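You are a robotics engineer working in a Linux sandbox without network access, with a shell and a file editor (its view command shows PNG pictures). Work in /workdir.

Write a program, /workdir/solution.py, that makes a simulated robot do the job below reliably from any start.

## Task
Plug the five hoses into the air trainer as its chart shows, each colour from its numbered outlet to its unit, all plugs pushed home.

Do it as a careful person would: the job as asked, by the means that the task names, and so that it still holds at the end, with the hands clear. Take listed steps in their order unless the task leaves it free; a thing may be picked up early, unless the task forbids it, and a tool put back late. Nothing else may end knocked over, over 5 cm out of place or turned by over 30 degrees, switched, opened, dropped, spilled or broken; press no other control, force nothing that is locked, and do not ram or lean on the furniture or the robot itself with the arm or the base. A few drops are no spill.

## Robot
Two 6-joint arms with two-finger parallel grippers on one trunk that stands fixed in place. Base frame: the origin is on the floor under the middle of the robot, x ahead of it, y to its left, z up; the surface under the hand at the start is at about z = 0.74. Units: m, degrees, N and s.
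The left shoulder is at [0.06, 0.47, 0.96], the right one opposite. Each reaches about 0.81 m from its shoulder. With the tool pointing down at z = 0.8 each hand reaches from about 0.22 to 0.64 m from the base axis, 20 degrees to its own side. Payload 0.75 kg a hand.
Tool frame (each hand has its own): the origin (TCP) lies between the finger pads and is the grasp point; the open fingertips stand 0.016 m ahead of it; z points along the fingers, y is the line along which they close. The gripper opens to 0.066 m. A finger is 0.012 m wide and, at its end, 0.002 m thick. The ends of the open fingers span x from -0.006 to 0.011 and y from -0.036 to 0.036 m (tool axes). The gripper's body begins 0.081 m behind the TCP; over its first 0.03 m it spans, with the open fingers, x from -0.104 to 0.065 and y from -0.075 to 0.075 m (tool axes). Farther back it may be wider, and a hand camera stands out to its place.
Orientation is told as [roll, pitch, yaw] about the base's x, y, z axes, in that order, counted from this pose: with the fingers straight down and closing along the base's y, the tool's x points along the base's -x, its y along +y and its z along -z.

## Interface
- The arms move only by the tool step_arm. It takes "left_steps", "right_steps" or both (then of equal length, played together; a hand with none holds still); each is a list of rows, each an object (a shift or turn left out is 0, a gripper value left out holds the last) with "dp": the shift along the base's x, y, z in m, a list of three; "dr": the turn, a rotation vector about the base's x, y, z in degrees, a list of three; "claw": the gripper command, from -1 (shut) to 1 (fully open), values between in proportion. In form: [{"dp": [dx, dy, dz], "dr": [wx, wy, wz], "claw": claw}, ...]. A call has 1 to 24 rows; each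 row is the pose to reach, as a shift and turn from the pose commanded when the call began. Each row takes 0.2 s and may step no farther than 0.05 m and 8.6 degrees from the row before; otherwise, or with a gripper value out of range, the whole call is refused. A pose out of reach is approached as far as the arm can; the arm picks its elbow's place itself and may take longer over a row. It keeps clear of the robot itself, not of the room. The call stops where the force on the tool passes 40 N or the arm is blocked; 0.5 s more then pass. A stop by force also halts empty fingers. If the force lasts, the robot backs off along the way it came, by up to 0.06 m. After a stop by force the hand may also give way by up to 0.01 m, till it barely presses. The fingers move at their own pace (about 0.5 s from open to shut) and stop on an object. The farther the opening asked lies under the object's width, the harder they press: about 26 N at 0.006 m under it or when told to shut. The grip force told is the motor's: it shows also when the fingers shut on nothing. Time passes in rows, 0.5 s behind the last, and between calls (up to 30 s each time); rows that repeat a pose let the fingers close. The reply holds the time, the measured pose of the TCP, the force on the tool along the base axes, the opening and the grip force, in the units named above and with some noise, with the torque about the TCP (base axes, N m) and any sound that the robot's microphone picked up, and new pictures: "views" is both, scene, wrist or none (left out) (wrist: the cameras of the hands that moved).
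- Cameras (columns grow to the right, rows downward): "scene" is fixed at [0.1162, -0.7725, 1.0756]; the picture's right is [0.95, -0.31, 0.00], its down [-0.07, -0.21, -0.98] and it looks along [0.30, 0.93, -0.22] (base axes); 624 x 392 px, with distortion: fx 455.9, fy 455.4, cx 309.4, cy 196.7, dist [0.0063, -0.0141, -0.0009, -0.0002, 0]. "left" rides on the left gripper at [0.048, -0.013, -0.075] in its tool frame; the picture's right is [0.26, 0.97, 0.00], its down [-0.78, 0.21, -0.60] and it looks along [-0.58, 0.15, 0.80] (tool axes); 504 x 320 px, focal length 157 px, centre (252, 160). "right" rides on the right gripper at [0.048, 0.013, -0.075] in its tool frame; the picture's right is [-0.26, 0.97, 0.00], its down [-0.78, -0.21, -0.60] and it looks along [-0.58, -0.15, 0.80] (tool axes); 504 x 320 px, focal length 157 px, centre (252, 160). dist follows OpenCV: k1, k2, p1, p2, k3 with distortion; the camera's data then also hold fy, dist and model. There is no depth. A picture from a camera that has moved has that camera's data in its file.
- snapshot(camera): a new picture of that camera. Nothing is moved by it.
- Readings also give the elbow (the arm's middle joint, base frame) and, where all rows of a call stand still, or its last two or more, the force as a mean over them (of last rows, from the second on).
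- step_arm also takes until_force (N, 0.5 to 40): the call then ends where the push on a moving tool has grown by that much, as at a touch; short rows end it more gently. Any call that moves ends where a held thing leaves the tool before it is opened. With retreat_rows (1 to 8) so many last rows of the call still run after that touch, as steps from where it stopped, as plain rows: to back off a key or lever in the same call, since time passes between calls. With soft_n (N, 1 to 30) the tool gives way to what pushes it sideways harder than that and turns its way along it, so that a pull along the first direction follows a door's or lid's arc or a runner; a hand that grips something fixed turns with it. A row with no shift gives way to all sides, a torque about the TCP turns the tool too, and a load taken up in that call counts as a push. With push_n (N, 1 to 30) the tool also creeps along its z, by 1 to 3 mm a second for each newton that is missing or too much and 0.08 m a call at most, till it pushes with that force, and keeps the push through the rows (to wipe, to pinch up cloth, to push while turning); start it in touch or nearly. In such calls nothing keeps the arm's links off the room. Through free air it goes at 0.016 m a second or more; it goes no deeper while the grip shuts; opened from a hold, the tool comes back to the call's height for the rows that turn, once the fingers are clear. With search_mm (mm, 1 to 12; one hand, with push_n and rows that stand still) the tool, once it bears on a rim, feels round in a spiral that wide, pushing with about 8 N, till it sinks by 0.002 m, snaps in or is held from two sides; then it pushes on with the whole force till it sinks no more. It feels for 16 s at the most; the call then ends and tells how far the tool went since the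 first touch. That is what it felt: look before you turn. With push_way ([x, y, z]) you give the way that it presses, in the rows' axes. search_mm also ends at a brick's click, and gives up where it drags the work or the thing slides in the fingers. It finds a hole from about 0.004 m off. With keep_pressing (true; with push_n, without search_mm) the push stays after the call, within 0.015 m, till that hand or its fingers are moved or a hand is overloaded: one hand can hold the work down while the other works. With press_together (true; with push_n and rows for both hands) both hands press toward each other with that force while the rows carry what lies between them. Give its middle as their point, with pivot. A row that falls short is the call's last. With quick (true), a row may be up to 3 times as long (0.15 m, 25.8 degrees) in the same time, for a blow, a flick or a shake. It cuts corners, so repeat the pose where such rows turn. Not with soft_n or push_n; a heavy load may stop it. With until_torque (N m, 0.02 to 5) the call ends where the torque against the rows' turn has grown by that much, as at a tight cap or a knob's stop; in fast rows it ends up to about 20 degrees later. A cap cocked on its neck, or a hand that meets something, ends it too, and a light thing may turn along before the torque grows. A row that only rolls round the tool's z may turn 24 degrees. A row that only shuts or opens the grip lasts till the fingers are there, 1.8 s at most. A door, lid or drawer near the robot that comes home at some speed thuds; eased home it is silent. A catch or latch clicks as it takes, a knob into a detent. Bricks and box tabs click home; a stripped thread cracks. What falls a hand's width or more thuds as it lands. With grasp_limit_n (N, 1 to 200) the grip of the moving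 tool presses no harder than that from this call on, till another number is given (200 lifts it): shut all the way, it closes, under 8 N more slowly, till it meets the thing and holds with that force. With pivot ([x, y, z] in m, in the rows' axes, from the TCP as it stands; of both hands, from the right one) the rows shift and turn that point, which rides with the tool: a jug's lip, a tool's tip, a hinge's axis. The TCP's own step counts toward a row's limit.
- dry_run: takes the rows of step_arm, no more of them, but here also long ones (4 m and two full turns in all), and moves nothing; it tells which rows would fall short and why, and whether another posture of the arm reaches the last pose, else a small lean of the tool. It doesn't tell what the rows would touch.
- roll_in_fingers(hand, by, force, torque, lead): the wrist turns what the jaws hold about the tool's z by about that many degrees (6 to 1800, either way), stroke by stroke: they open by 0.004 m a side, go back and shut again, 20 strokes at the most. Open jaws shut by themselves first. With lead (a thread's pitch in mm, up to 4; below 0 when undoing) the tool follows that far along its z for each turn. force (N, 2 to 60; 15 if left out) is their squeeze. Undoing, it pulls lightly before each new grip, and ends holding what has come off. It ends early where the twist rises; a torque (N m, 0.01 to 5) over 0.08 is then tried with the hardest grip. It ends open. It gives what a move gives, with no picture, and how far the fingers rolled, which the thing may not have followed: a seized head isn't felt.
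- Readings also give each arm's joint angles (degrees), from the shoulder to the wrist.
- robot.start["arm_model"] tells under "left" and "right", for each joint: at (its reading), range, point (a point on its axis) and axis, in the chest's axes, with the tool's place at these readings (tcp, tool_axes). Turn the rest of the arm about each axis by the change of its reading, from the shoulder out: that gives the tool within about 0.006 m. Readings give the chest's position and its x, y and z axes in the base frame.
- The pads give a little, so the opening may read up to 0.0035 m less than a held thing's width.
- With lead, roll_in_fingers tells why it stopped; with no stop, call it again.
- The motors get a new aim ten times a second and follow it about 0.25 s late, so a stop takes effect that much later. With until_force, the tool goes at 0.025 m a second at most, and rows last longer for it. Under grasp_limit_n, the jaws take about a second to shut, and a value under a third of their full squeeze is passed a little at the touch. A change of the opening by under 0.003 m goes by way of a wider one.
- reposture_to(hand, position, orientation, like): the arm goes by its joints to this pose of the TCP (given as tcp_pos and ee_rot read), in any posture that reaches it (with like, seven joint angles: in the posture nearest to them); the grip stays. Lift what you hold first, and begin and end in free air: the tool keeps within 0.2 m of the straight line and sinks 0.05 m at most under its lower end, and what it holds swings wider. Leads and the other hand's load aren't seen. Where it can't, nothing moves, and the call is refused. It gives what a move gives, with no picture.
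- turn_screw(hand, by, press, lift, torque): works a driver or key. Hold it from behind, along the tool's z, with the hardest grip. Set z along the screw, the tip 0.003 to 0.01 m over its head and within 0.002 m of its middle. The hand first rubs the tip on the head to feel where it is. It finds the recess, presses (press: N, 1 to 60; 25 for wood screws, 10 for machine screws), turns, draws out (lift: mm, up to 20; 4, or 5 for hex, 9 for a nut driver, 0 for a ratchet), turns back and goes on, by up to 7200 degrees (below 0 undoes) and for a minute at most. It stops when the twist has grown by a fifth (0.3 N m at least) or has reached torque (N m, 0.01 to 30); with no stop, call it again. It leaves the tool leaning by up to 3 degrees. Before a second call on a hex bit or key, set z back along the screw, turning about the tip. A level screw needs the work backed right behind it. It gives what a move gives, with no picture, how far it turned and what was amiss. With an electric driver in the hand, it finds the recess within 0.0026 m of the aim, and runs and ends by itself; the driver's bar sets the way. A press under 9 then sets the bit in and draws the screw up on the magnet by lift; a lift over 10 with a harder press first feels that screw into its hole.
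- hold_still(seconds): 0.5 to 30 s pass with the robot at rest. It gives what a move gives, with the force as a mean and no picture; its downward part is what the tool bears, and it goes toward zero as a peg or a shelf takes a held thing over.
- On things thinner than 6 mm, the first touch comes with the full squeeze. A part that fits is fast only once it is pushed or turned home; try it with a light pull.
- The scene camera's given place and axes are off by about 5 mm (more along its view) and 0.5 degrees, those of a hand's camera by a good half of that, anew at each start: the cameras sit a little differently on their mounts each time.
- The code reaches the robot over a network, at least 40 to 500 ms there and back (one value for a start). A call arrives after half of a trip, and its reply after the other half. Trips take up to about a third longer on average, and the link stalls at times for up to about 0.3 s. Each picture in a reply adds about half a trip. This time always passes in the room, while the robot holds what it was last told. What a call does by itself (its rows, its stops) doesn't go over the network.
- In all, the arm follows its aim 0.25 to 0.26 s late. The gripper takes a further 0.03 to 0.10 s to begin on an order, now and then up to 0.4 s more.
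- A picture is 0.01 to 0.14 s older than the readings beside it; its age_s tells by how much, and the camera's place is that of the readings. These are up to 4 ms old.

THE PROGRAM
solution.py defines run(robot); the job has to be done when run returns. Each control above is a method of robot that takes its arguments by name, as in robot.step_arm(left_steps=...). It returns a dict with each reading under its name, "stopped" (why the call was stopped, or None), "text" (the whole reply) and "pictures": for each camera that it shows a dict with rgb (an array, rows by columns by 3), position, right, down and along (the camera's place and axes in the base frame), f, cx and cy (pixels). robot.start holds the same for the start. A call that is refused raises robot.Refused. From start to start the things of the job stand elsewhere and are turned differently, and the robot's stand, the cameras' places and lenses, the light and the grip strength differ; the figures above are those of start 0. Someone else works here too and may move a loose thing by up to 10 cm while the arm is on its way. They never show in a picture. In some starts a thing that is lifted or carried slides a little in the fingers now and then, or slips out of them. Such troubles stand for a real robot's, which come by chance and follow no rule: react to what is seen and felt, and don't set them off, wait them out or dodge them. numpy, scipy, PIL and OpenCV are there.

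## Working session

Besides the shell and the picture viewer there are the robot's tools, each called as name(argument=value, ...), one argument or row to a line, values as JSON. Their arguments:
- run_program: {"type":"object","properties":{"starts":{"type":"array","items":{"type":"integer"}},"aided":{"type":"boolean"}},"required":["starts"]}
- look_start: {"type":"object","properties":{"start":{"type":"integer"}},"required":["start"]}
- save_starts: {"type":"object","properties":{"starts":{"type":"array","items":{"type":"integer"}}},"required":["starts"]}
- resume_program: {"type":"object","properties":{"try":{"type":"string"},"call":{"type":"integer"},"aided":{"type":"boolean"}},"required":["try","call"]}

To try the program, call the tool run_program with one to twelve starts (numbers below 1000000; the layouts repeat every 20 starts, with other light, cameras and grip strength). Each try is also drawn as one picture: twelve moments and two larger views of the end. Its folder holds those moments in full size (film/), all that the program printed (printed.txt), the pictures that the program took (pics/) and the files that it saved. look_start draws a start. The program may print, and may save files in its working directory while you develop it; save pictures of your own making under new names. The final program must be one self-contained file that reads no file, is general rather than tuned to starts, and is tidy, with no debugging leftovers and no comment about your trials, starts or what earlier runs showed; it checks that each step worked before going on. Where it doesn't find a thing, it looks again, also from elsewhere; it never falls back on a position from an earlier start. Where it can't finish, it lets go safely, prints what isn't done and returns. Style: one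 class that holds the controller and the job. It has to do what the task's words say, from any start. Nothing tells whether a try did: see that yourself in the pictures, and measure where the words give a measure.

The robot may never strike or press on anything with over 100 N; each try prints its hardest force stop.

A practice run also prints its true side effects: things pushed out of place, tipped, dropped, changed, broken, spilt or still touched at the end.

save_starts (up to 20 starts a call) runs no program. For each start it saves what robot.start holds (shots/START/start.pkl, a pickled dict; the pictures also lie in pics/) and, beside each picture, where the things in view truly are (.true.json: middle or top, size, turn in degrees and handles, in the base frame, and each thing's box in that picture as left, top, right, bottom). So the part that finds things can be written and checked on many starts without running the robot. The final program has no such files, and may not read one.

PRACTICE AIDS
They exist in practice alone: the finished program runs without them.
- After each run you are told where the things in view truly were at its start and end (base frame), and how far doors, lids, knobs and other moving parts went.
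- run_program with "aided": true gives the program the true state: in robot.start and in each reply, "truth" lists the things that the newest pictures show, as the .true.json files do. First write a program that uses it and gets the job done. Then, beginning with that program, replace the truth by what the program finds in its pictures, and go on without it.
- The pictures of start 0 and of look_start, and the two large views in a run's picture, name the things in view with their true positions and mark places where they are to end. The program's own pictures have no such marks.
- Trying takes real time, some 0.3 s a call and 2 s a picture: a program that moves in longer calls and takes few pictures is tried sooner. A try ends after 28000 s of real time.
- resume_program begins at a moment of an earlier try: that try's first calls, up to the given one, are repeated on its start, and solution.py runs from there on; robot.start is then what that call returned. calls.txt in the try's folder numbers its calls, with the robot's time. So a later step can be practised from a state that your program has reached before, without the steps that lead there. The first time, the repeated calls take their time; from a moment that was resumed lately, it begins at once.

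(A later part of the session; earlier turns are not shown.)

```bash
cd /workdir && cat src/60_job.py
```

```text
    # ------------------------------------------------------------------ looking

    def survey(self, first, rise=0.0):
        """Look over the table with both hands, this one first."""
        views = []
        for arm in sorted(self.arms, key=lambda arm: arm is not first):
            self.working = arm
            for x, y, z, tilt in ((-0.085, 0.06, 0.22, 12), (-0.21, 0.07, 0.2, 14), (-0.135, 0.27, 0.17, 30)):
                pose = self.station(arm, x, 0.04 + (y + rise) * arm.side, z + rise, tilt, -20 * arm.side)
                self.move(arm, self.within_reach(arm, pose), self.FULL_OPENING, 0.035)
                views.append(self.look(arm))
            self.park(arm)
            views.append(self.look(arm))
        self.study(views)
        self.log("survey", self.plugged, len(self.plugs), views=self.views, plugs=self.plugs)

    def seek(self, plug):
        """Look from several sides at the place where a plug seems to be hidden."""
        target = np.clip(plug.pose[:3, 3], [-0.28, -0.33, 0], [-0.02, 0.36, 0])
        self.working = arm = self.arm_for(target[1])
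        tilts = np.array([25, 5, 20]) + 250 * min(target[0] + 0.17, 0)
        views = [self.look_at(arm, target, [-0.0025 * (tilt + 2), aside * arm.side, 0.1], tilt)
                 for tilt, aside in zip(tilts, (-0.02, 0.02, 0.07))]
        self.park(arm)
        self.study(self.views + views, [plug.colour])
        self.log("seek", plug.colour, target, views=views, plugs=self.plugs)

    def look_again(self, grip):
        """Look from close by at what is to be taken, and plan the grip on it anew."""
        arm, old = grip.arm, grip.plug
        above = self.backed(grip.pose, self.APPROACH)
        self.move(arm, self.within_reach(arm, self.raised(above, 0.13)), 0.05)
        self.move(arm, self.within_reach(arm, self.raised(above, 0.085)))
        view = self.look(arm)
        self.study(self.views + [view], [old.colour])
        plug = min((plug for plug in self.plugs if plug.colour == old.colour),
                   key=lambda plug: np.linalg.norm((plug.pose - old.pose)[:3, 3]))
        plug.socket = old.socket
        if grip.pull is None:
            if not plug.score or np.linalg.norm((plug.pose - old.pose)[:3, 3]) > 0.015:
                plug, body = old, self.project(view, self.carry(old.pose, np.outer([0, 0.004, 0.008], [1, 0, 0])))
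                if self.sample(view.shows[old.colour] + view.covers[old.colour], body).mean() < 0.5:
                    raise RuntimeError(f"the {old.colour} plug isn't where it was seen")
            self.log("again", self.show(plug.pose), "%.2f" % plug.score)
            self.refine(plug)
            self.log("refined", self.show(plug.pose), self.truth(plug.pose), view=view, pose=plug.pose)
        new = (self.plan_grip if grip.pull is None else self.plan_tug)(plug, [arm])
        if new is None:
            raise RuntimeError(f"the fingers have no room at the {plug.colour} plug")
        self.log("  grip", getattr(new, "tilt", 0), new.opening, getattr(new, "socket", new.pull), "cost %.1f" % new.cost, new.pose[:3, 3] * 1000)
        return new

    def refine(self, plug):
        """Fit a lying plug's outline in the nearest views that show it well."""
        centre, axis = plug.pose[None, :3, 3], plug.pose[None, :3, 0]
        views = [view for view in self.views if self.likeness(view, plug.colour, centre, axis)[0] > 0.45]
        views = sorted(views, key=lambda view: np.linalg.norm(view.camera[:3, 3] - centre))[:4]
        pose = self.fit_plug([(view, view.camera) for view in views], plug.pose,
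                             [0.003, 0.003, 0.002, 0.001, 0.1, 0.15])
        plug.pose = self.plug_pose(pose[:3, 3], pose[:3, 0])

    def measure_hold(self, arm, colour, hold):
        """See how the plug lies in the fingers, where its hose may have tipped it up."""
        view = self.look(arm)
        holds = np.array([self.nudged(hold, np.radians([0, 0, 0, 0, -rise, 0])) for rise in range(0, 91, 5)])
        poses = view.tool @ holds
        alike = self.likeness(view, colour, poses[:, :3, 3], poses[:, :3, 0])
        if alike.max() > alike[0] + 0.21:
            hold = holds[alike.argmax()]
        seen = self.fit_plug([(view, arm.mount)], hold, [0.001, 0.0004, 0.0004, 0.001, 0.07, 0.02])
        self.log("hold", arm.opening, self.show(view.tool @ hold), self.show(view.tool @ seen), self.truth(view.tool @ seen), view=view, pose=view.tool @ seen)
        return seen

    def measure_hold_at_face(self, arm, hold):
        """The same while the pin stands on the trainer's face, which tells how far ahead it is."""
        view = self.look(arm)
        hold = self.nudged(hold, (0.0008 - self.carry(view.tool @ hold, self.TIP)[0]) * hold[:3, 0])
        seen = self.fit_plug([(view, arm.mount)], hold, [0.0003, 0.0006, 0.002, 0.001, 0.2, 0.05], 20)
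        self.log("face", arm.opening, self.show(view.tool @ hold), self.show(view.tool @ seen), self.truth(view.tool @ seen), view=view, pose=view.tool @ seen)
        return seen

    def seat_depth(self, socket, colour):
        """See how deep a plug of this colour sits in a socket, where it may hang askew; None if there is none."""
        arm, home = self.arm_for(self.SOCKET_Y[socket]), self.socket_pose(socket)[:3, 3]
        out, skew = np.mgrid[0:0.0135:0.001, -24:25:12].reshape(2, -1)
        axes = self.direction(out * skew, 0 * out)
        centres = home * [0, 1, 1] + (home[0] - out)[:, None] * axes
        for offset, tilt in (([-0.013, 0, 0.042], 10), ([-0.02, 0.03 * arm.side, 0.06], 15)):
            view = self.look_at(arm, home, offset, tilt)
            alike = self.likeness(view, colour, centres, axes) * (1 - 0.004 * np.abs(skew))
            if view.located and alike.max() > self.SEEN:
                guess = self.plug_pose(centres[alike.argmax()], axes[alike.argmax()])
                pose = self.fit_plug([(view, view.camera)], guess, [0.005, 0.001, 0.0002, 0.001, 0.01, 0.03], 20)
                self.log("seat", socket, colour, "%.2f" % alike.max(), self.show(pose), self.truth(pose), view=view, pose=pose)
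                return self.carry(pose, self.TIP)[0]
        self.log("seat", socket, colour, "EMPTY %.2f" % alike.max(), view=view, pose=self.socket_pose(socket))
        return None

    # ----------------------------------------------------------------- handling

    def raised(self, pose, height):
        """The pose straight above another with the TCP at least this high."""
        return self.nudged(pose, np.array([0, 0, max(height - pose[2, 3], 0)]))

    def backed(self, pose, distance):
        """A pose drawn back along the fingers."""
        return self.nudged(pose, -distance * pose[:3, 2])

    def off_table(self, pose, opening):
        """A pose drawn back just so far that the fingertips clear the table."""
        corners = list(product((-0.006, 0.011), (-opening / 2 - 0.002, opening / 2 + 0.002), [0.016]))
        return self.backed(pose, min(self.carry(pose, corners)[:, 2].min() + 0.0003, 0) / pose[2, 2])

    def close_in(self, arm, pose, opening, narrow, approach=APPROACH):
        """Bring the open fingers down round something, along their own direction."""
        above, near = self.within_reach(arm, self.backed(pose, approach)), self.backed(pose, 0.016)
        if np.linalg.norm((above - self.tool(arm))[:2, 3]) > 0.01:
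            self.move(arm, self.within_reach(arm, self.raised(above, 0.085)), opening)
        self.move(arm, above, opening)
        self.move(arm, near, pace=0.012, until_force=self.BUMP)
        self.trim(arm, near, self.PINCH, [0.0012, 0.0012, 0.003], 3)
        goal = self.off_table(pose, narrow)
        self.move(arm, self.backed(self.off_table(pose, opening), 0.001), pace=0.004)
        self.move(arm, goal, narrow, pace=0.001)
        self.log("  at", self.twist(goal, self.tool(arm))[:3] * 1000, arm.force)
        for _ in range(2):
            if arm.force[2] < 8:
                self.trim(arm, goal, self.PINCH, [0.004, 0.004, 0.0012], 1)
        if arm.force[2] > 8:
            self.bear(arm, self.tool(arm), [0, 0, -1])
        self.log("  at", self.twist(goal, self.tool(arm))[:3] * 1000, arm.force)
        if (self.tool(arm) - goal)[2, 3] > 0.003:
            raise RuntimeError("something lies under the fingertips")

    def shut(self, arm, squeeze=200):
        """Shut the fingers; a stop halts them halfway, so they are then told once more."""
        if self.set_opening(arm, 0, grasp_limit_n=squeeze)["stopped"]:
            self.set_opening(arm, 0)

    @staticmethod
    def check_grip(arm, least=0.011, most=0.0155):
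        if not least < arm.opening < most:
            raise RuntimeError(f"the fingers stand {arm.opening:.4f} m apart and have no proper hold")

    def pick_up(self, grip):
        """Take a plug off the table and return its pose in the tool's frame."""
        arm, pose, lying = grip.arm, grip.pose, grip.plug.pose
        self.close_in(arm, pose, grip.opening, 0.018)
        self.shut(arm)
        self.log("  closed", arm.opening)
        self.check_grip(arm, self.FIRM, 0.0142)
        hold = np.linalg.inv(self.tool(arm)) @ self.raised(lying, self.REST_Z)
        hold = self.frame(Rotation.from_euler("y", np.arctan2(-hold[2, 0], hold[0, 0])).as_matrix(),
                          hold[:3, 3] * [1, 0, 1])
        back = np.array([min(-0.085 - pose[0, 3], -0.012), 0, 0]) - 0.012 * lying[:3, 0] * (pose[0, 3] > -0.17)
        for goal in (self.nudged(pose, [0, 0, 0.012] - 0.012 * lying[:3, 0]),
                     self.raised(self.nudged(pose, back), 0.04), self.raised(self.nudged(pose, back), self.CARRY_Z)):
            self.move(arm, self.within_reach(arm, goal), pace=0.012, until_force=self.BUMP)
        self.check_grip(arm)
        return hold

    def tug(self, grip):
        """Take a hose lightly and draw its plug out to where it can be taken."""
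        arm = grip.arm
        self.close_in(arm, grip.pose, grip.opening, 0.013)
        self.shut(arm, 12)
        self.log("  closed", arm.opening)
        self.check_grip(arm, 0.0025, 0.011)
        lifted = self.nudged(grip.pose, np.array([0, 0, 0.006]))
        self.move(arm, lifted)
        self.move(arm, self.nudged(lifted, grip.pull), pace=0.008, until_force=self.BUMP)
        self.move(arm, self.nudged(lifted, grip.pull + [0, 0, 0.022 - lifted[2, 3], 0, 0, 0]), pace=0.008)
        self.let_go(arm)

    def push_home(self, arm, aim, tip):
        """Push ever harder straight into the socket; return whether the pin went in."""
        depths = [-0.002]
        for force in range(1, 24, 2):
            goal = self.nudged(aim, np.array([np.clip(depths[-1] + 0.0015, 0.001, self.PIN_LENGTH + 0.004), 0, 0]))
            reply = self.bear(arm, goal, [force, 0, 0])
            self.log("    push", force, self.carry(self.tool(arm), tip) * 1000, arm.force, arm.opening, "snap" in reply["text"], reply["stopped"] or "")
            self.check_grip(arm)
            miss = self.carry(self.tool(arm), tip) - self.carry(aim, tip)
            depths.append(miss[0])
            progress = depths[-1] - depths[1]
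            if reply["stopped"] or arm.opening < self.FIRM - 0.0003 or miss[0] > self.PIN_LENGTH + 0.004:
                return progress > 0.004
            if "heard: snap" in reply["text"]:
                self.bear(arm, self.nudged(self.tool(arm), np.array([0.0005, 0, 0])), [force + 1, 0, 0])
                return True
            if force >= 11 and progress < 0.002 or force >= 15 and progress < 0.005:
                return False
            if force <= 5 and miss[0] > 0.0015:
                aim = self.nudged(aim, miss * [0, 0.6, 0.3])
        return True

    def draw_back(self, arm, aim, tip):
        """Ease the push off and draw the pin clear of the socket."""
        for force in (0, -3, -6, -9, -12, -15):
            depth = self.carry(self.tool(arm), tip)[0]
            if force and depth < 0.001:
                break
            self.bear(arm, self.nudged(aim, np.array([depth - 0.003, 0, 0])), [force, 0, 0])
        self.bear(arm, self.nudged(aim, np.array([-0.008, 0, 0])), [0, 0, 0])

    def plug_in(self, grip, hold):
        """Carry a held plug to its socket and push it in; return whether it went in."""
        arm, socket, colour = grip.arm, grip.socket, grip.plug.colour
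        strain, angles = self.socket_angles(arm, socket, hold)
        if strain > 7:
            return False

        def aim(depth):
            return self.tool_for(self.socket_pose(socket, depth), hold, *angles)

        self.move(arm, self.within_reach(arm, self.raised(aim(-0.05), self.CARRY_Z)), pace=0.018)
        self.move(arm, self.within_reach(arm, self.raised(aim(-0.016), self.CARRY_Z - 0.01)), pace=0.015)
        for _ in range(2):
            self.move(arm, aim(-0.011), pace=0.01)
            self.check_grip(arm)
            hold = self.measure_hold(arm, colour, hold)
            if self.strain(arm, aim(self.PIN_LENGTH)) < 9:
                break
            strain, angles = self.socket_angles(arm, socket, hold)
            if strain > 9:
                return False
        for _ in range(3):
            if arm.opening < self.FIRM or self.strain(arm, aim(self.PIN_LENGTH)) > 9:
                break
            tip = self.carry(hold, self.TIP)
            self.move(arm, aim(-0.005), pace=0.005)
            self.trim(arm, aim(-0.002), tip, [0.0012, 0.0007, 0.0007])
            self.log("  aimed", angles, (self.carry(self.tool(arm), tip) - self.carry(aim(0), tip)) * 1000, arm.force)
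            at_face = aim(0)
            self.unchecked[socket] = colour
            if self.push_home(arm, at_face, tip):
                self.bear(arm, self.tool(arm), [2, 0, 0])
                self.let_go(arm)
                return True
            self.bear(arm, self.tool(arm), [3, 0, 0])
            hold = self.measure_hold_at_face(arm, hold)
            self.draw_back(arm, at_face, tip)
        return False

    def push_again(self, socket, depth):
        """Take hold of a plug that stands out of its socket and push it home."""
        pose, arm = self.socket_pose(socket, depth), self.arm_for(self.SOCKET_Y[socket])
        hold = self.hold_for(min((26, 33, 20), key=lambda tilt: self.socket_strain(arm, socket, tilt)))
        pose = self.tool_for(pose, hold, *self.socket_angles(arm, socket, hold, [0])[1])
        opening = 0.024 + 0.7 * (self.PIN_LENGTH - depth)
        self.close_in(arm, pose, opening, opening - 0.004, 0.03)
        self.shut(arm)
        self.check_grip(arm)
        for force in range(5, 20, 2):
            reply = self.bear(arm, self.nudged(self.tool(arm), np.array([0.0005, 0, 0])), [force, 0, 0])
            self.log("    repush", force, self.tool(arm)[:3, 3] * 1000, arm.force, arm.opening, "snap" in reply["text"], reply["stopped"] or "")
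            if reply["stopped"] or "heard: snap" in reply["text"] or force > 13 and arm.force[0] < -20:
                break
        self.bear(arm, self.tool(arm), [2, 0, 0])
        self.let_go(arm)

    def secure(self, socket, colour):
        """Look at a socket and push its plug till it is seen to be home; return whether it is."""
        for slack in (0.0009, 0.0014, 0.002):
            depth = self.seat_depth(socket, colour)
            if depth is None:
                self.plugged.pop(socket, None)
                return False
            self.plugged[socket] = colour
            if depth > self.PIN_LENGTH - slack:
                return True
            self.log("PUSH AGAIN", socket, depth)
            try:
                self.push_again(socket, depth)
            except self.troubles:
                self.log("TROUBLE", "in push again")
                self.recover(self.working)
        return False

    def lay_down(self, grip, hold):
        """Lay a held plug where it can be taken better."""
        arm = grip.arm
        here = self.tool(arm)
        here = self.nudged(here, np.array([min(-0.06 - here[0, 3], 0), 0, 0]))
        self.move(arm, self.within_reach(arm, self.raised(here, self.CARRY_Z)), pace=0.012)
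        pose = self.nudged(self.resting_place(grip, hold), np.array([0, 0, 0.004]))
        self.log("lay", self.show(pose @ hold))
        self.move(arm, self.within_reach(arm, self.raised(pose, self.CARRY_Z)), pace=0.018)
        self.move(arm, pose, pace=0.012)
        self.let_go(arm)

    def let_go(self, arm):
        """Open the fingers a little and draw them up, clear of plugs and hoses."""
        self.set_opening(arm, max(arm.opening + 0.005, 0.023))
        pose = self.tool(arm)
        if pose[2, 3] > 0.04:
            pose = self.nudged(pose, 0.02 * self.unit(-pose[:3, 2] * [0.3, 1, 1]))
        else:
            pose = self.backed(pose, self.APPROACH)
        self.move(arm, self.within_reach(arm, pose), pace=0.008)
        self.move(arm, self.within_reach(arm, self.raised(self.nudged(pose, np.array([-0.01, 0, 0])), 0.1)))

    def recover(self, arm):
        """After a failed step, put down whatever the hand holds and raise it."""
        pose = self.tool(arm)
        with suppress(*self.troubles):
            if 0.003 < arm.opening < 0.017 and pose[2, 3] > 0.035:
                pose = self.nudged(pose, np.array([min(-0.11 - pose[0, 3], 0), 0, 0]))
                for goal in (pose, self.nudged(pose, np.array([0, 0, 0.032 - pose[2, 3]]))):
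                    self.move(arm, self.within_reach(arm, goal), pace=0.012)
        for _ in range(3):
            with suppress(*self.troubles):
                if self.tool(arm)[2, 3] < 0.09 or arm.opening < 0.017:
                    self.let_go(arm)

    # ------------------------------------------------------------------ the job

    def check_sockets(self):
        """Make sure of the sockets at which something may have changed."""
        for socket in sorted(self.unchecked):
            self.take_turn(self.arm_for(self.SOCKET_Y[socket]))
            self.home[socket] = self.secure(socket, self.unchecked[socket])
            del self.unchecked[socket]

    def take_turn(self, arm):
        """Make room for an arm by parking the one that worked last."""
        if arm is not self.working:
            self.park(self.working)
        self.working = arm

    def next_grip(self):
        """Look, if need be also from elsewhere, till a plug or a hose can be taken; None if none can."""
        for rise in (0.0, 0.04, -0.02):
            self.survey(self.working, rise)
            grip = self.choose()
            wanted = [grip.plug.colour, *self.plugged.values()] if grip else self.COLOURS
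            for plug in [plug for plug in self.plugs if plug.score < 0.4 and plug.colour in wanted]:
                self.seek(plug)
                grip = self.choose()
            if grip:
                return grip
            self.misses.clear()
        return None

    def handle(self, grip):
        """Bring one plug into its socket, or a step nearer to it."""
        self.working = grip.arm
        self.log("TAKE", grip.plug.colour, grip.plug.socket, getattr(grip, "socket", "tug"), grip.arm.name)
        try:
            grip = self.look_again(grip)
            if grip.pull is not None:
                self.tug(grip)
                return
            hold = self.pick_up(grip)
        finally:
            self.misses.append((grip.plug.colour, grip.pose[:3, 3]))
        if grip.socket is None or not self.plug_in(grip, hold):
            self.lay_down(grip, hold)

    def work(self):
        """Plug in one plug after the other, and look at them all once more at the end."""
        for _ in range(self.ROUNDS):
            try:
                self.check_sockets()
                if len(self.plugged) == len(self.SOCKET_Y):
                    self.unchecked = dict(self.plugged)
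                    self.check_sockets()
                    if len(self.plugged) == len(self.SOCKET_Y) and not self.unchecked:
                        return
                elif grip := self.next_grip():
                    self.handle(grip)
                else:
                    return
            except self.troubles as trouble:
                self.log("TROUBLE", trouble)
                self.recover(self.working)

    def run(self):
        try:
            self.get_ready()
        except self.troubles as trouble:
            print(f"Not done: no hose is plugged in, because {trouble}.")
            return
        self.work()
        with suppress(*self.troubles):
            self.park(self.working)
        undone = [colour for colour, sockets in self.chart.items() if not all(map(self.home.get, sockets))]
        print(f"Not done: not home at both ends: {', '.join(undone)}." if undone else "All ten plugs are home.")
```

```bash
cd /workdir && cat src/00_head.py src/10_geom.py src/20_loc.py src/25_gp.py
```

```text
"""Plug five hoses into the air trainer as its chart shows.

All planning is done in the trainer's frame: the origin lies on the table under
the middle outlet, x points into the sockets, y to the left and z up (metres).
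Each hand camera locates itself against the trainer's printed features, which
corrects the arm's own, rather rough, pose readings.
"""
from contextlib import suppress
from itertools import combinations, permutations, product
from types import SimpleNamespace as Record

import cv2
import numpy as np
from scipy import ndimage
from scipy.optimize import linear_sum_assignment
from scipy.spatial.transform import Rotation


class HosePlugger:
    """The controller and the job."""

    HANDS = ("left", "right")

    # The trainer. Sockets are listed from left to right.
    SOCKET_Y = np.array([302.9, 227.9, 152.95, 72, 36, 0, -36, -72, -152, -232]) / 1000
    SOCKET_Z = 0.048
    OUTLETS = (3, 4, 5, 6, 7)
    UNITS = (0, 1, 2, 8, 9)
    CHART_X = 0.1163
    CHART_ROWS_Z = 0.2822 - 0.03518 * np.arange(5)

    # A plug as cylinders (from, to, radius) along its x: hose end, ferrule, body and pin.
    PLUG = np.array([[-25, -22, 3.2], [-22, -12, 4.6], [-12, 12, 7.5], [12, 26, 2.7]]) / 1000
    TIP = np.array([0.026, 0.0, 0.0])
    PIN_LENGTH = 0.014
    REST_Z = 0.0075
    TAIL = np.array([-0.022, 0.0, 0.0])
    HOSE_LENGTH = 0.345
    HOSE_STEP = 0.0075

    # The space over the table as a grid of cells, and the x and y at which the table ends.
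    CORNER = np.array([-0.3, -0.36, 0.0015])
    CELL = 0.003
    CELLS = (100, 266, 30)
    TABLE_EDGE = -0.3

    # Middle and half range of log(red / green), log(blue / green) and log(brightness),
    # all counted from the table's colour in the same picture.
    MATERIALS = {
        "red": ((1.0, 0.0, -0.6), (0.55, 0.25, 1.6)),
        "green": ((-0.55, -0.38, -0.5), (0.45, 0.36, 1.7)),
        "blue": ((-0.28, 0.66, -0.5), (0.25, 0.38, 1.6)),
        "yellow": ((0.3, -1.08, -0.2), (0.15, 0.48, 1.5)),
        "black": ((0.14, 0.06, -1.1), (0.1, 0.17, 0.95)),
        "brass": ((0.27, -0.33, 0.0), (0.17, 0.3, 1.3)),
        "steel": ((0.14, 0.03, 0.1), (0.09, 0.17, 0.75)),
        "table": ((0.0, 0.0, -0.2), (0.07, 0.09, 1.5)),
    }
    COLOURS = ("red", "green", "blue", "yellow", "black")
    SEEN = 0.25

    # One finger as three convex parts (mm, tool axes, y counted from its pad).
    FINGER = (
        [[7.9, 0.8, 18.5], [-1.35, 0.1, 15.8], [-27.5, 7.45, -56.1], [18.75, 24.8, -35.7]],
        [[24.85, 16.5, -43.5], [26.4, 26.2, -44.5], [27.9, 26.2, -49.7], [26.0, 27.1, -54.7],
         [21.5, 27.1, -58.9], [20.0, 20.0, -37.85], [-29.2, 8.2, -57.5]],
        [[19.1, 27.2, -59.0], [18.8, 27.5, -82.2], [-18.5, 7.8, -59.3], [-19.4, 8.1, -96.1]],
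    )
    # The gripper's body as boxes (lower and upper corner, tool axes).
    PALM = np.array([[[-30, -75, -111], [30, 75, -81]], [[-104, -30, -140], [-30, 30, -81]],
                     [[30, -40, -110], [70, 40, -62]]]) / 1000
    FULL_OPENING = 0.066
    TOOL_DOWN = np.diag([-1.0, 1.0, -1.0])
    JOINTS = [0, 1, 3, 4, 5, 6]
    STIFFNESS = np.array([70.0, 250.0, 300.0, 85.0, 130.0, 15.0])

    # Where the pads pinch a plug (tool axes), and the TCP's height while it carries one.
    PINCH = np.array([0.003, 0.0, 0.0118])
    CARRY_Z = 0.088
    APPROACH = 0.065
    DETOUR = 4.0
    TUG = 7.0
    FIRM = 0.01305
    BUMP = 25
    ROUNDS = 36

    def __init__(self, robot):
        self.robot = robot
        self.random = np.random.default_rng(0)
        self.edges = self.trainer_edges()
        self.base = self.frame(np.eye(3), [-0.52, 0.0, -0.74])
        self.arms = [self.make_arm(hand) for hand in self.HANDS]
        self.chart = None
        self.views = []
        self.plugs = []
        self.hoses = {}
        self.plugged = {}
        self.unchecked = {}
        self.home = {}
        self.misses = []
        self.working = self.arms[0]
        self.troubles = (RuntimeError, ValueError, robot.Refused)
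        self.socket_strains = {}
    # ---------------------------------------------------------------- geometry

    @staticmethod
    def frame(rotation, position):
        """A 4 x 4 pose."""
        pose = np.eye(4)
        pose[:3, :3], pose[:3, 3] = rotation, position
        return pose

    @classmethod
    def nudged(cls, pose, twist):
        """The pose shifted by twist[:3] and turned about its origin by twist[3:]."""
        turn = Rotation.from_rotvec(twist[3:]).as_matrix() if len(twist) > 3 else np.eye(3)
        return cls.frame(turn @ pose[:3, :3], pose[:3, 3] + twist[:3])

    @staticmethod
    def twist(start, end):
        """The shift and turn that take one pose to another."""
        turn = Rotation.from_matrix(end[:3, :3] @ start[:3, :3].T).as_rotvec()
        return np.r_[end[:3, 3] - start[:3, 3], turn]

    @staticmethod
    def carry(pose, points):
        """Points given in a pose's frame, in the frame that the pose is given in."""
        return np.asarray(points) @ pose[:3, :3].T + pose[:3, 3]

    @staticmethod
    def unit(vectors):
        return vectors / (np.linalg.norm(vectors, axis=-1, keepdims=True) + 1e-12)

    @staticmethod
    def project(view, points, camera=None):
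        """Pixels of points; those behind the camera land far outside the picture."""
        camera = view.camera if camera is None else camera
        local = (points - camera[..., None, :3, 3]) @ camera[..., :3, :3]
        return local[..., :2] / np.maximum(local[..., 2:], 1e-4) * view.focal + view.centre

    @staticmethod
    def sample(image, pixels):
        """Bilinear values of a float image; zero outside it."""
        flat = np.clip(pixels, -9, 9999).reshape(-1, 2).astype(np.float32)
        count = len(flat)
        grid = np.pad(flat, ((0, 1024 - count % 1024), (0, 0))).reshape(-1, 1024, 2)
        values = cv2.remap(image, grid, None, cv2.INTER_LINEAR)
        return values.reshape(-1, *image.shape[2:])[:count].reshape(pixels.shape[:-1] + image.shape[2:])

    @classmethod
    def hull_distance(cls, pixels, corners):
        """Signed distance of pixels from the convex hull of corners, negative inside."""
        hull = corners[cv2.convexHull(corners.astype(np.float32), returnPoints=False)[:, 0]]
        normals = cls.unit(np.roll(hull, -1, 0) - hull)[:, ::-1] * [1, -1]
        return (pixels @ normals.T - (hull * normals).sum(1)).max(-1)

    @staticmethod
    def slopes(function, values, step):
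        """A function's value and its derivatives (last axis) by finite differences."""
        here = function(values)
        steps = np.eye(len(values)) * step
        return here, np.stack([(function(values + s) - here) / s.sum() for s in steps], -1)

    def best_guess(self, score, mean, covariance, count, rounds=7):
        """Maximise a score by sampling ever more closely round the best samples."""
        zero = np.zeros(len(mean))
        guesses = mean + self.random.multivariate_normal(zero, covariance, count)
        for _ in range(rounds):
            best = guesses[np.argsort(-score(guesses))[:max(20, count // 60)]]
            spread = self.random.multivariate_normal(zero, 0.3 * np.cov(best.T), count // 2)
            guesses = np.vstack([best, best[self.random.integers(len(best), size=count // 2)] + spread])
        return guesses[0]

    # -------------------------------------------------------------- kinematics

    def make_arm(self, hand):
        """Everything that is known about one arm."""
        start = self.robot.start
        model = start["arm_model"][hand]
        chest = self.frame(np.array(start["chest axes"]).T, start["chest position"])
        tool_axes = Rotation.from_matrix(np.array(model["tool_axes"]).T).as_matrix()
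        arm = Record(
            name=hand,
            home_joints=np.radians(model["at"])[self.JOINTS],
            home=chest @ self.frame(tool_axes, model["tcp"]),
            limits=np.radians(model["range"])[self.JOINTS],
            points=self.carry(chest, np.array(model["point"])[self.JOINTS]),
            axes=self.unit(np.array(model["axis"])[self.JOINTS] @ chest[:3, :3].T),
            lead=np.zeros(6), fixes=[], weights=None, gram=None)
        self.note_readings(arm, start)
        picture = start["pictures"][hand]
        axes = Rotation.from_matrix(np.array([picture[k] for k in ("right", "down", "along")]).T)
        arm.mount = np.linalg.inv(arm.reading) @ self.frame(axes.as_matrix(), picture["position"])
        arm.side = np.sign(arm.points[0, 1])
        return arm

    def note_readings(self, arm, reply):
        turn = Rotation.from_euler("xyz", reply[arm.name + "_ee_rot"], degrees=True).as_matrix()
        arm.reading = self.frame(turn @ self.TOOL_DOWN, reply[arm.name + "_tcp_pos"])
        told = np.radians(reply[arm.name + "_joint angles"])[self.JOINTS]
        arm.joints = self.inverse(arm, arm.reading, told)[0]
        arm.opening = reply[arm.name + "_width"]
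        arm.force = np.array(reply.get(arm.name + "_mean force", reply[arm.name + "_ft_force"]))

    def forward(self, arm, joints):
        """The tool's pose as the motors would read it, and the Jacobian (base frame)."""
        turn, shift, axes, points = np.eye(3), np.zeros(3), [], []
        steps = Rotation.from_rotvec(arm.axes * (joints - arm.home_joints)[:, None]).as_matrix()
        for axis, point, step in zip(arm.axes, arm.points, steps):
            axes.append(turn @ axis)
            points.append(turn @ point + shift)
            turn, shift = turn @ step, shift + turn @ (point - step @ point)
        pose = self.frame(turn, shift) @ arm.home
        return pose, np.hstack([np.cross(axes, pose[:3, 3] - np.array(points)), axes]).T

    def inverse(self, arm, pose, joints):
        """Joint angles near the given ones for a pose, and whether they reach it."""
        for _ in range(30):
            here, jacobian = self.forward(arm, joints)
            miss = self.twist(here, pose)
            if np.abs(miss).max() < 2e-5:
                break
            step = np.linalg.solve(jacobian.T @ jacobian + 1e-5 * np.eye(6), jacobian.T @ miss)
            joints = joints + step * min(1, 0.4 / np.abs(step).max())
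        return joints, np.abs(miss).max() < 3e-4

    # ----------------------------------------------------------------- cameras

    def finger_outlines(self, view, mount):
        """The corners of the fingers' parts in a picture."""
        return [self.project(view, (np.array(part) / 1000 + [0, view.opening / 2, 0]) * [1, side, 1], mount)
                for side in (-1, 1) for part in self.FINGER]

    def finger_mask(self, view, mount):
        mask = np.zeros(view.image.shape[:2], np.uint8)
        for corners in self.finger_outlines(view, mount):
            cv2.fillConvexPoly(mask, cv2.convexHull((corners * 16).astype(np.int32)), 1, shift=4)
        return mask

    def find_edges(self, view, pixels, normals, tints, reach):
        """Offset along each normal at which its tint drops most, and the contrast there."""
        offsets = np.arange(-reach - 1.5, reach + 1.6, 0.5)
        colours = self.sample(view.image, pixels[:, None] + normals[:, None] * offsets[:, None])
        profile = (colours * tints[:, None]).sum(-1) / (colours.mean((1, 2))[:, None] + 10)
        drop = -ndimage.gaussian_filter1d(profile, 1.2, axis=1, order=1, mode="nearest")[:, 2:-2]
        offsets = offsets[3:-3]
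        left, middle, right = drop[:, :-2], drop[:, 1:-1], drop[:, 2:]
        peaks = np.where((middle >= left) & (middle > right), middle, 0)
        best = np.arange(len(pixels)), np.argmax(peaks * np.exp(-0.5 * (offsets / reach) ** 2), 1)
        bend = np.maximum(2 * middle[best] - left[best] - right[best], 1e-9)
        return offsets[best[1]] + 0.25 * np.clip((right[best] - left[best]) / bend, -1, 1), 4 * peaks[best]

    def finger_rim(self, view, mount, reach):
        """Points on the rim of the dark shape that lies within some pixels of where the fingers should be."""
        light = cv2.GaussianBlur(view.image.max(2), (0, 0), 0.8)
        expected = self.finger_mask(view, mount) > 0
        room = np.maximum(np.percentile(light[~expected], 60), ndimage.maximum_filter(light, 21))
        solid = ndimage.binary_fill_holes(ndimage.binary_opening(2 * light < np.median(light[expected]) + room))
        rim = solid & ~ndimage.binary_erosion(solid) & (ndimage.distance_transform_edt(~expected) < reach)
        rows, columns = (index[::3] + 6 for index in np.nonzero(rim[6:-6, 6:-6]))
        slope = np.stack(np.gradient(ndimage.gaussian_filter(solid * 1.0, 1.5))[::-1], -1)
        pixels, normals = np.c_[columns, rows], -self.unit(slope[rows, columns])
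        offset, _ = self.find_edges(view, pixels, normals, np.full((len(rows), 3), -1.0), 2.0)
        return pixels + normals * offset[:, None]

    def calibrate_mount(self, arm, views):
        """Find the camera's true place on the hand from the fingers' outlines; return whether they fit."""
        spread, change = np.full(6, 0.003), np.zeros(6)

        def misfit(guess):
            mount = self.nudged(arm.mount, guess)
            return np.concatenate([
                np.min([self.hull_distance(rim, part) for part in self.finger_outlines(view, mount)], 0)
                for view, rim in zip(views, rims)])

        for reach in (40, 12):
            rims = [self.finger_rim(view, self.nudged(arm.mount, change), reach) for view in views]
            shifts = product(np.arange(-3, 4) * reach * 1e-4, repeat=3)
            change = max((change + [*shift, 0, 0, 0] for shift in shifts),
                         key=lambda guess: np.sum(np.abs(misfit(guess)) < reach / 8))
            for scale in np.geomspace(reach / 8, 0.3, 16):
                miss, slope = self.slopes(misfit, change, 1e-6)
                weighted = slope.T / (scale ** 2 + miss ** 2) / (1 + (miss / (4 * scale)) ** 2) / 9
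                change -= np.linalg.solve(weighted @ slope + np.diag(spread ** -2),
                                          weighted @ miss + change / spread ** 2)
        if np.sum(np.abs(miss) < 0.6) < 130 * len(views):
            return False
        arm.mount = self.nudged(arm.mount, change)
        return True

    # ------------------------------------------------- locating at the trainer

    def trainer_edges(self):
        """Points on the trainer's printed edges, with outward normals and the tint that drops there."""
        bright, yellow, grey = np.full(3, 1 / 3), np.array([0.7, 0.7, -1.4]), np.array([0.6, -1.5, 0.0])
        rows = []

        def line(x, start, end, tint, depth, spacing):
            start, end = np.array(start), np.array(end)
            count = max(1, round(np.linalg.norm(end - start) / spacing))
            along = self.unit(end - start)
            for share in (np.arange(count) + 0.8) / (count + 0.6):
                rows.append([x, *(start + share * (end - start)), 0, along[1], -along[0], *tint, depth])

        def box(x, y0, y1, z0, z1, *look):
            corners = [(y0, z0), (y1, z0), (y1, z1), (y0, z1)]
            for start, end in zip(corners, corners[1:] + corners[:1]):
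                line(x, start, end, *look)

        for index, y in enumerate(self.SOCKET_Y):
            for radius, count, tint in ((0.00933, 20, yellow), (0.00303, 10, -bright)):
                for angle in np.arange(count) * 2 * np.pi / count:
                    out = np.array([0, np.cos(angle), np.sin(angle)])
                    rows.append([*([0, y, self.SOCKET_Z] + radius * out), *out, *tint, 0.003])
            if index in self.OUTLETS:
                box(0, y - 0.01124, y + 0.01124, 0.0657, 0.0881, bright, 0.002, 0.0045)
            else:
                line(0, (y - 0.0295, 0.0693), (y + 0.0295, 0.0693), 2 * bright, 0.002, 0.0045)
                line(0, (y + 0.0295, 0.0866), (y - 0.0295, 0.0866), 2 * bright, 0.002, 0.0045)
        for z in self.CHART_ROWS_Z:
            box(self.CHART_X, -0.02, 0.1025, z - 0.00465, z + 0.00465, [-0.2, -0.2, -0.6], 0.0045, 0.008)
        box(self.CHART_X, -0.1722, 0.2381, 0.12585, 0.3462, bright, 0.004, 0.01)
        line(0.0008, (-0.276, 0), (0.345, 0), grey, 0.004, 0.008)
        rows = np.array(rows)
        return Record(points=rows[:, :3], normals=rows[:, 3:6], tints=rows[:, 6:9], depths=rows[:, 9:])

    def visible_edges(self, view, camera):
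        """Which of the trainer's edge points are neither behind the fingers nor the valves."""
        points, eye = self.edges.points, camera[:3, 3]
        over_valves = eye[2] + (points[:, 2] - eye[2]) * (0.02 - eye[0]) / (points[:, 0] - eye[0]) > 0.115
        return (self.sample(view.clear, self.project(view, points, camera)) > 0.99) & (
            over_valves | (points[:, 0] < 0.01))

    def search_trainer(self, view, tool, covariance):
        """A rough correction of the tool's pose that lays the trainer over the picture."""
        edges = self.edges
        points, tints = edges.points[::3], edges.tints[::3]
        across = (edges.normals * edges.depths)[::3]
        precision = np.linalg.inv(covariance)

        def score(changes):
            poses = np.tile(tool, (len(changes), 1, 1))
            poses[:, :3, :3] = Rotation.from_rotvec(changes[:, 3:]).as_matrix() @ tool[:3, :3]
            poses[:, :3, 3] += changes[:, :3]
            inner, outer = (self.project(view, points + s * across, poses @ view.arm.mount) for s in (-1, 1))
            inside, outside = self.sample(view.image, inner), self.sample(view.image, outer)
            contrast = ((inside - outside) * tints).sum(-1) / ((inside + outside).mean(-1) / 2 + 10)
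            seen = self.sample(view.clear, inner) * self.sample(view.clear, outer)
            surprise = ((changes @ precision) * changes).sum(1)
            return (np.clip(contrast / 0.4, -0.5, 1) * seen).sum(1) - 0.3 * surprise

        return self.best_guess(score, np.zeros(6), 2 * covariance, 9000 if covariance[1, 1] > 1e-4 else 1500, 10)

    def fit_trainer(self, view, tool, covariance, change):
        """Refine a correction of the tool's pose on the trainer's edges."""
        edges, precision = self.edges, np.linalg.inv(covariance)
        for reach in (4.0, 3.0, 2.5, 2.0, 1.5, 1.5):
            camera = self.nudged(tool, change) @ view.arm.mount
            use = np.flatnonzero(self.visible_edges(view, camera))
            if len(use) < 20:
                return None
            points = edges.points[use]
            pixels, slope = self.slopes(
                lambda c: self.project(view, points, self.nudged(tool, c) @ view.arm.mount), change, 1e-6)
            along, out = (self.project(view, points + 1e-4 * way, camera) - pixels
                          for way in (np.cross(edges.normals[use], [1, 0, 0]), edges.normals[use]))
            normals = self.unit(along)[:, ::-1] * [1, -1]
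            size = (normals * out).sum(1) * edges.depths[use, 0] / 1e-4
            normals *= np.sign(size)[:, None]
            offset, contrast = self.find_edges(view, pixels, normals, edges.tints[use], reach)
            trust = np.clip((contrast - 0.05) / 0.15, 0, 1) * np.clip(np.abs(size) / 2, 0, 1) ** 2
            slope = (slope * normals[:, :, None]).sum(1)
            wanted = offset + slope @ change
            for scale in (reach, reach / 2, reach / 3):
                miss = wanted - slope @ change
                weighted = slope.T * trust / (1 + (miss / scale) ** 2) ** 2 / 0.6 ** 2
                change = np.linalg.solve(weighted @ slope + precision, weighted @ wanted)
        matched = (np.abs(wanted - slope @ change) < 0.7) & (contrast > 0.1)
        return Record(change=change, information=weighted @ slope, pull=weighted @ wanted,
                      matched=int(matched.sum()), share=matched.mean())

    # ---------------------------------------------- correcting the pose readings

    def posture(self, arm, joints):
        """What the error of a pose reading depends on: joint offsets, sag and the arm's stand."""
        pose, jacobian = self.forward(arm, joints)
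        pose = self.base @ pose
        jacobian = np.kron(np.eye(2), self.base[:3, :3]) @ jacobian
        stand = np.eye(6)
        stand[:3, 3:] = np.cross(np.eye(3), pose[:3, 3]).T
        basis = np.hstack([jacobian * [0.008, 0.003, 0.005, 0.03, 0.025, 0.045],
                           jacobian[:, 1:3] * jacobian[2, 1:3] * 0.005,
                           stand * [0.007, 0.007, 0.005, 0.003, 0.003, 0.02],
                           np.vstack([np.zeros((3, 3)), pose[:3, :3]]) * 0.002])
        return Record(joints=joints, pose=pose, basis=basis)

    @staticmethod
    def error_covariance(these, those):
        """How the reading errors of two lists of postures go together."""
        apart = ((np.array([p.joints for p in these])[:, None] - [p.joints for p in those]) ** 2).sum(-1)
        alike = np.exp(-apart / 2) + 0.3 * np.exp(-apart / 0.05)
        return (np.vstack([p.basis for p in these]) @ np.vstack([p.basis for p in those]).T
                + np.kron(alike, np.diag([0.0004 ** 2] * 3 + [0.0016 ** 2] * 3)))

    def learn_error(self, arm, posture, error, information):
        """Add a measured reading error to the arm's Gaussian-process model."""
        posture.error = error
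        posture.noise = np.linalg.inv(information + np.eye(6)) + np.diag([1e-4 ** 2] * 3 + [7e-4 ** 2] * 3)
        arm.fixes = arm.fixes[:6] + arm.fixes[6:][-30:] + [posture]
        gram = self.error_covariance(arm.fixes, arm.fixes)
        for index, fix in enumerate(arm.fixes):
            gram[6 * index:6 * index + 6, 6 * index:6 * index + 6] += fix.noise
        arm.gram = gram
        arm.weights = np.linalg.solve(gram, np.concatenate([fix.error for fix in arm.fixes]))

    def expected_error(self, arm, posture):
        return self.error_covariance([posture], arm.fixes) @ arm.weights if arm.fixes else np.zeros(6)

    def tool(self, arm, joints=None):
        """The tool's true pose in the trainer's frame."""
        posture = self.posture(arm, arm.joints if joints is None else joints)
        return self.nudged(posture.pose, self.expected_error(arm, posture))

    def joints_for(self, arm, pose, joints, rounds=3):
        """Joint angles near the given ones that truly put the tool at a pose; None if out of reach."""
        for _ in range(rounds):
            aim = self.forward(arm, joints)[0] @ np.linalg.inv(self.tool(arm, joints)) @ pose
            joints, reached = self.inverse(arm, aim, joints)
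        return joints if reached else None

    def posture_for(self, arm, pose):
        """Joint angles for a pose with the elbow up and the wrist bent down; None if there are none."""
        joints, reached = self.inverse(arm, np.linalg.inv(self.base) @ pose, arm.home_joints)
        if not reached:
            return None
        if joints[4] < 0:
            joints = joints * [1, 1, 1, 1, -1, 1] + [0, 0, 0, np.pi, 0, np.pi]
        joints = self.joints_for(arm, pose, (joints + np.pi) % (2 * np.pi) - np.pi, 2)
        if joints is None or joints[4] < 0.12 or joints[2] < 0.35:
            return None
        return joints if np.all((joints > arm.limits[:, 0] + 0.1) & (joints < arm.limits[:, 1] - 0.04)) else None

    def locate(self, view):
        """Give a view its true camera pose, and learn from it."""
        arm = view.arm
        posture = self.posture(arm, view.joints)
        covariance = self.error_covariance([posture], [posture])
        if arm.fixes:
            shared = self.error_covariance([posture], arm.fixes)
            covariance = covariance - shared @ np.linalg.solve(arm.gram, shared.T)
        covariance = covariance + covariance.T + np.diag([3e-4 ** 2] * 3 + [1.5e-3 ** 2] * 3)
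        tool = self.tool(arm, view.joints)
        unsure = np.trace(covariance[:3, :3]) > 0.002 ** 2 or np.trace(covariance[3:, 3:]) > 0.012 ** 2
        fit = self.fit_trainer(view, tool, covariance,
                               self.search_trainer(view, tool, covariance) if unsure else np.zeros(6))
        view.located = fit is not None and fit.matched >= (100 if unsure else 30) and fit.share > 0.45
        if view.located:
            change = np.linalg.solve(fit.information + 0.01 * np.linalg.inv(covariance), fit.pull)
            self.learn_error(arm, posture, self.twist(posture.pose, self.nudged(tool, change)), fit.information)
        view.tool = self.tool(arm, view.joints)
        view.camera = view.tool @ arm.mount
        return view

    def photograph(self, arm):
        picture = self.robot.snapshot(camera=arm.name)["pictures"][arm.name]
        view = Record(arm=arm, image=picture["rgb"].astype(np.float32), focal=picture["f"],
                      centre=np.array([picture["cx"], picture["cy"]]) - 0.5,
                      joints=arm.joints, opening=arm.opening)
        free = 1 - self.finger_mask(view, arm.mount)
        view.unhidden, view.clear = (
            cv2.erode(free, np.ones((size, size)), borderValue=0).astype(np.float32) for size in (3, 7))
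        return view

    def look(self, arm):
        view = self.locate(self.photograph(arm))
        self.classify(view)
        return view
```

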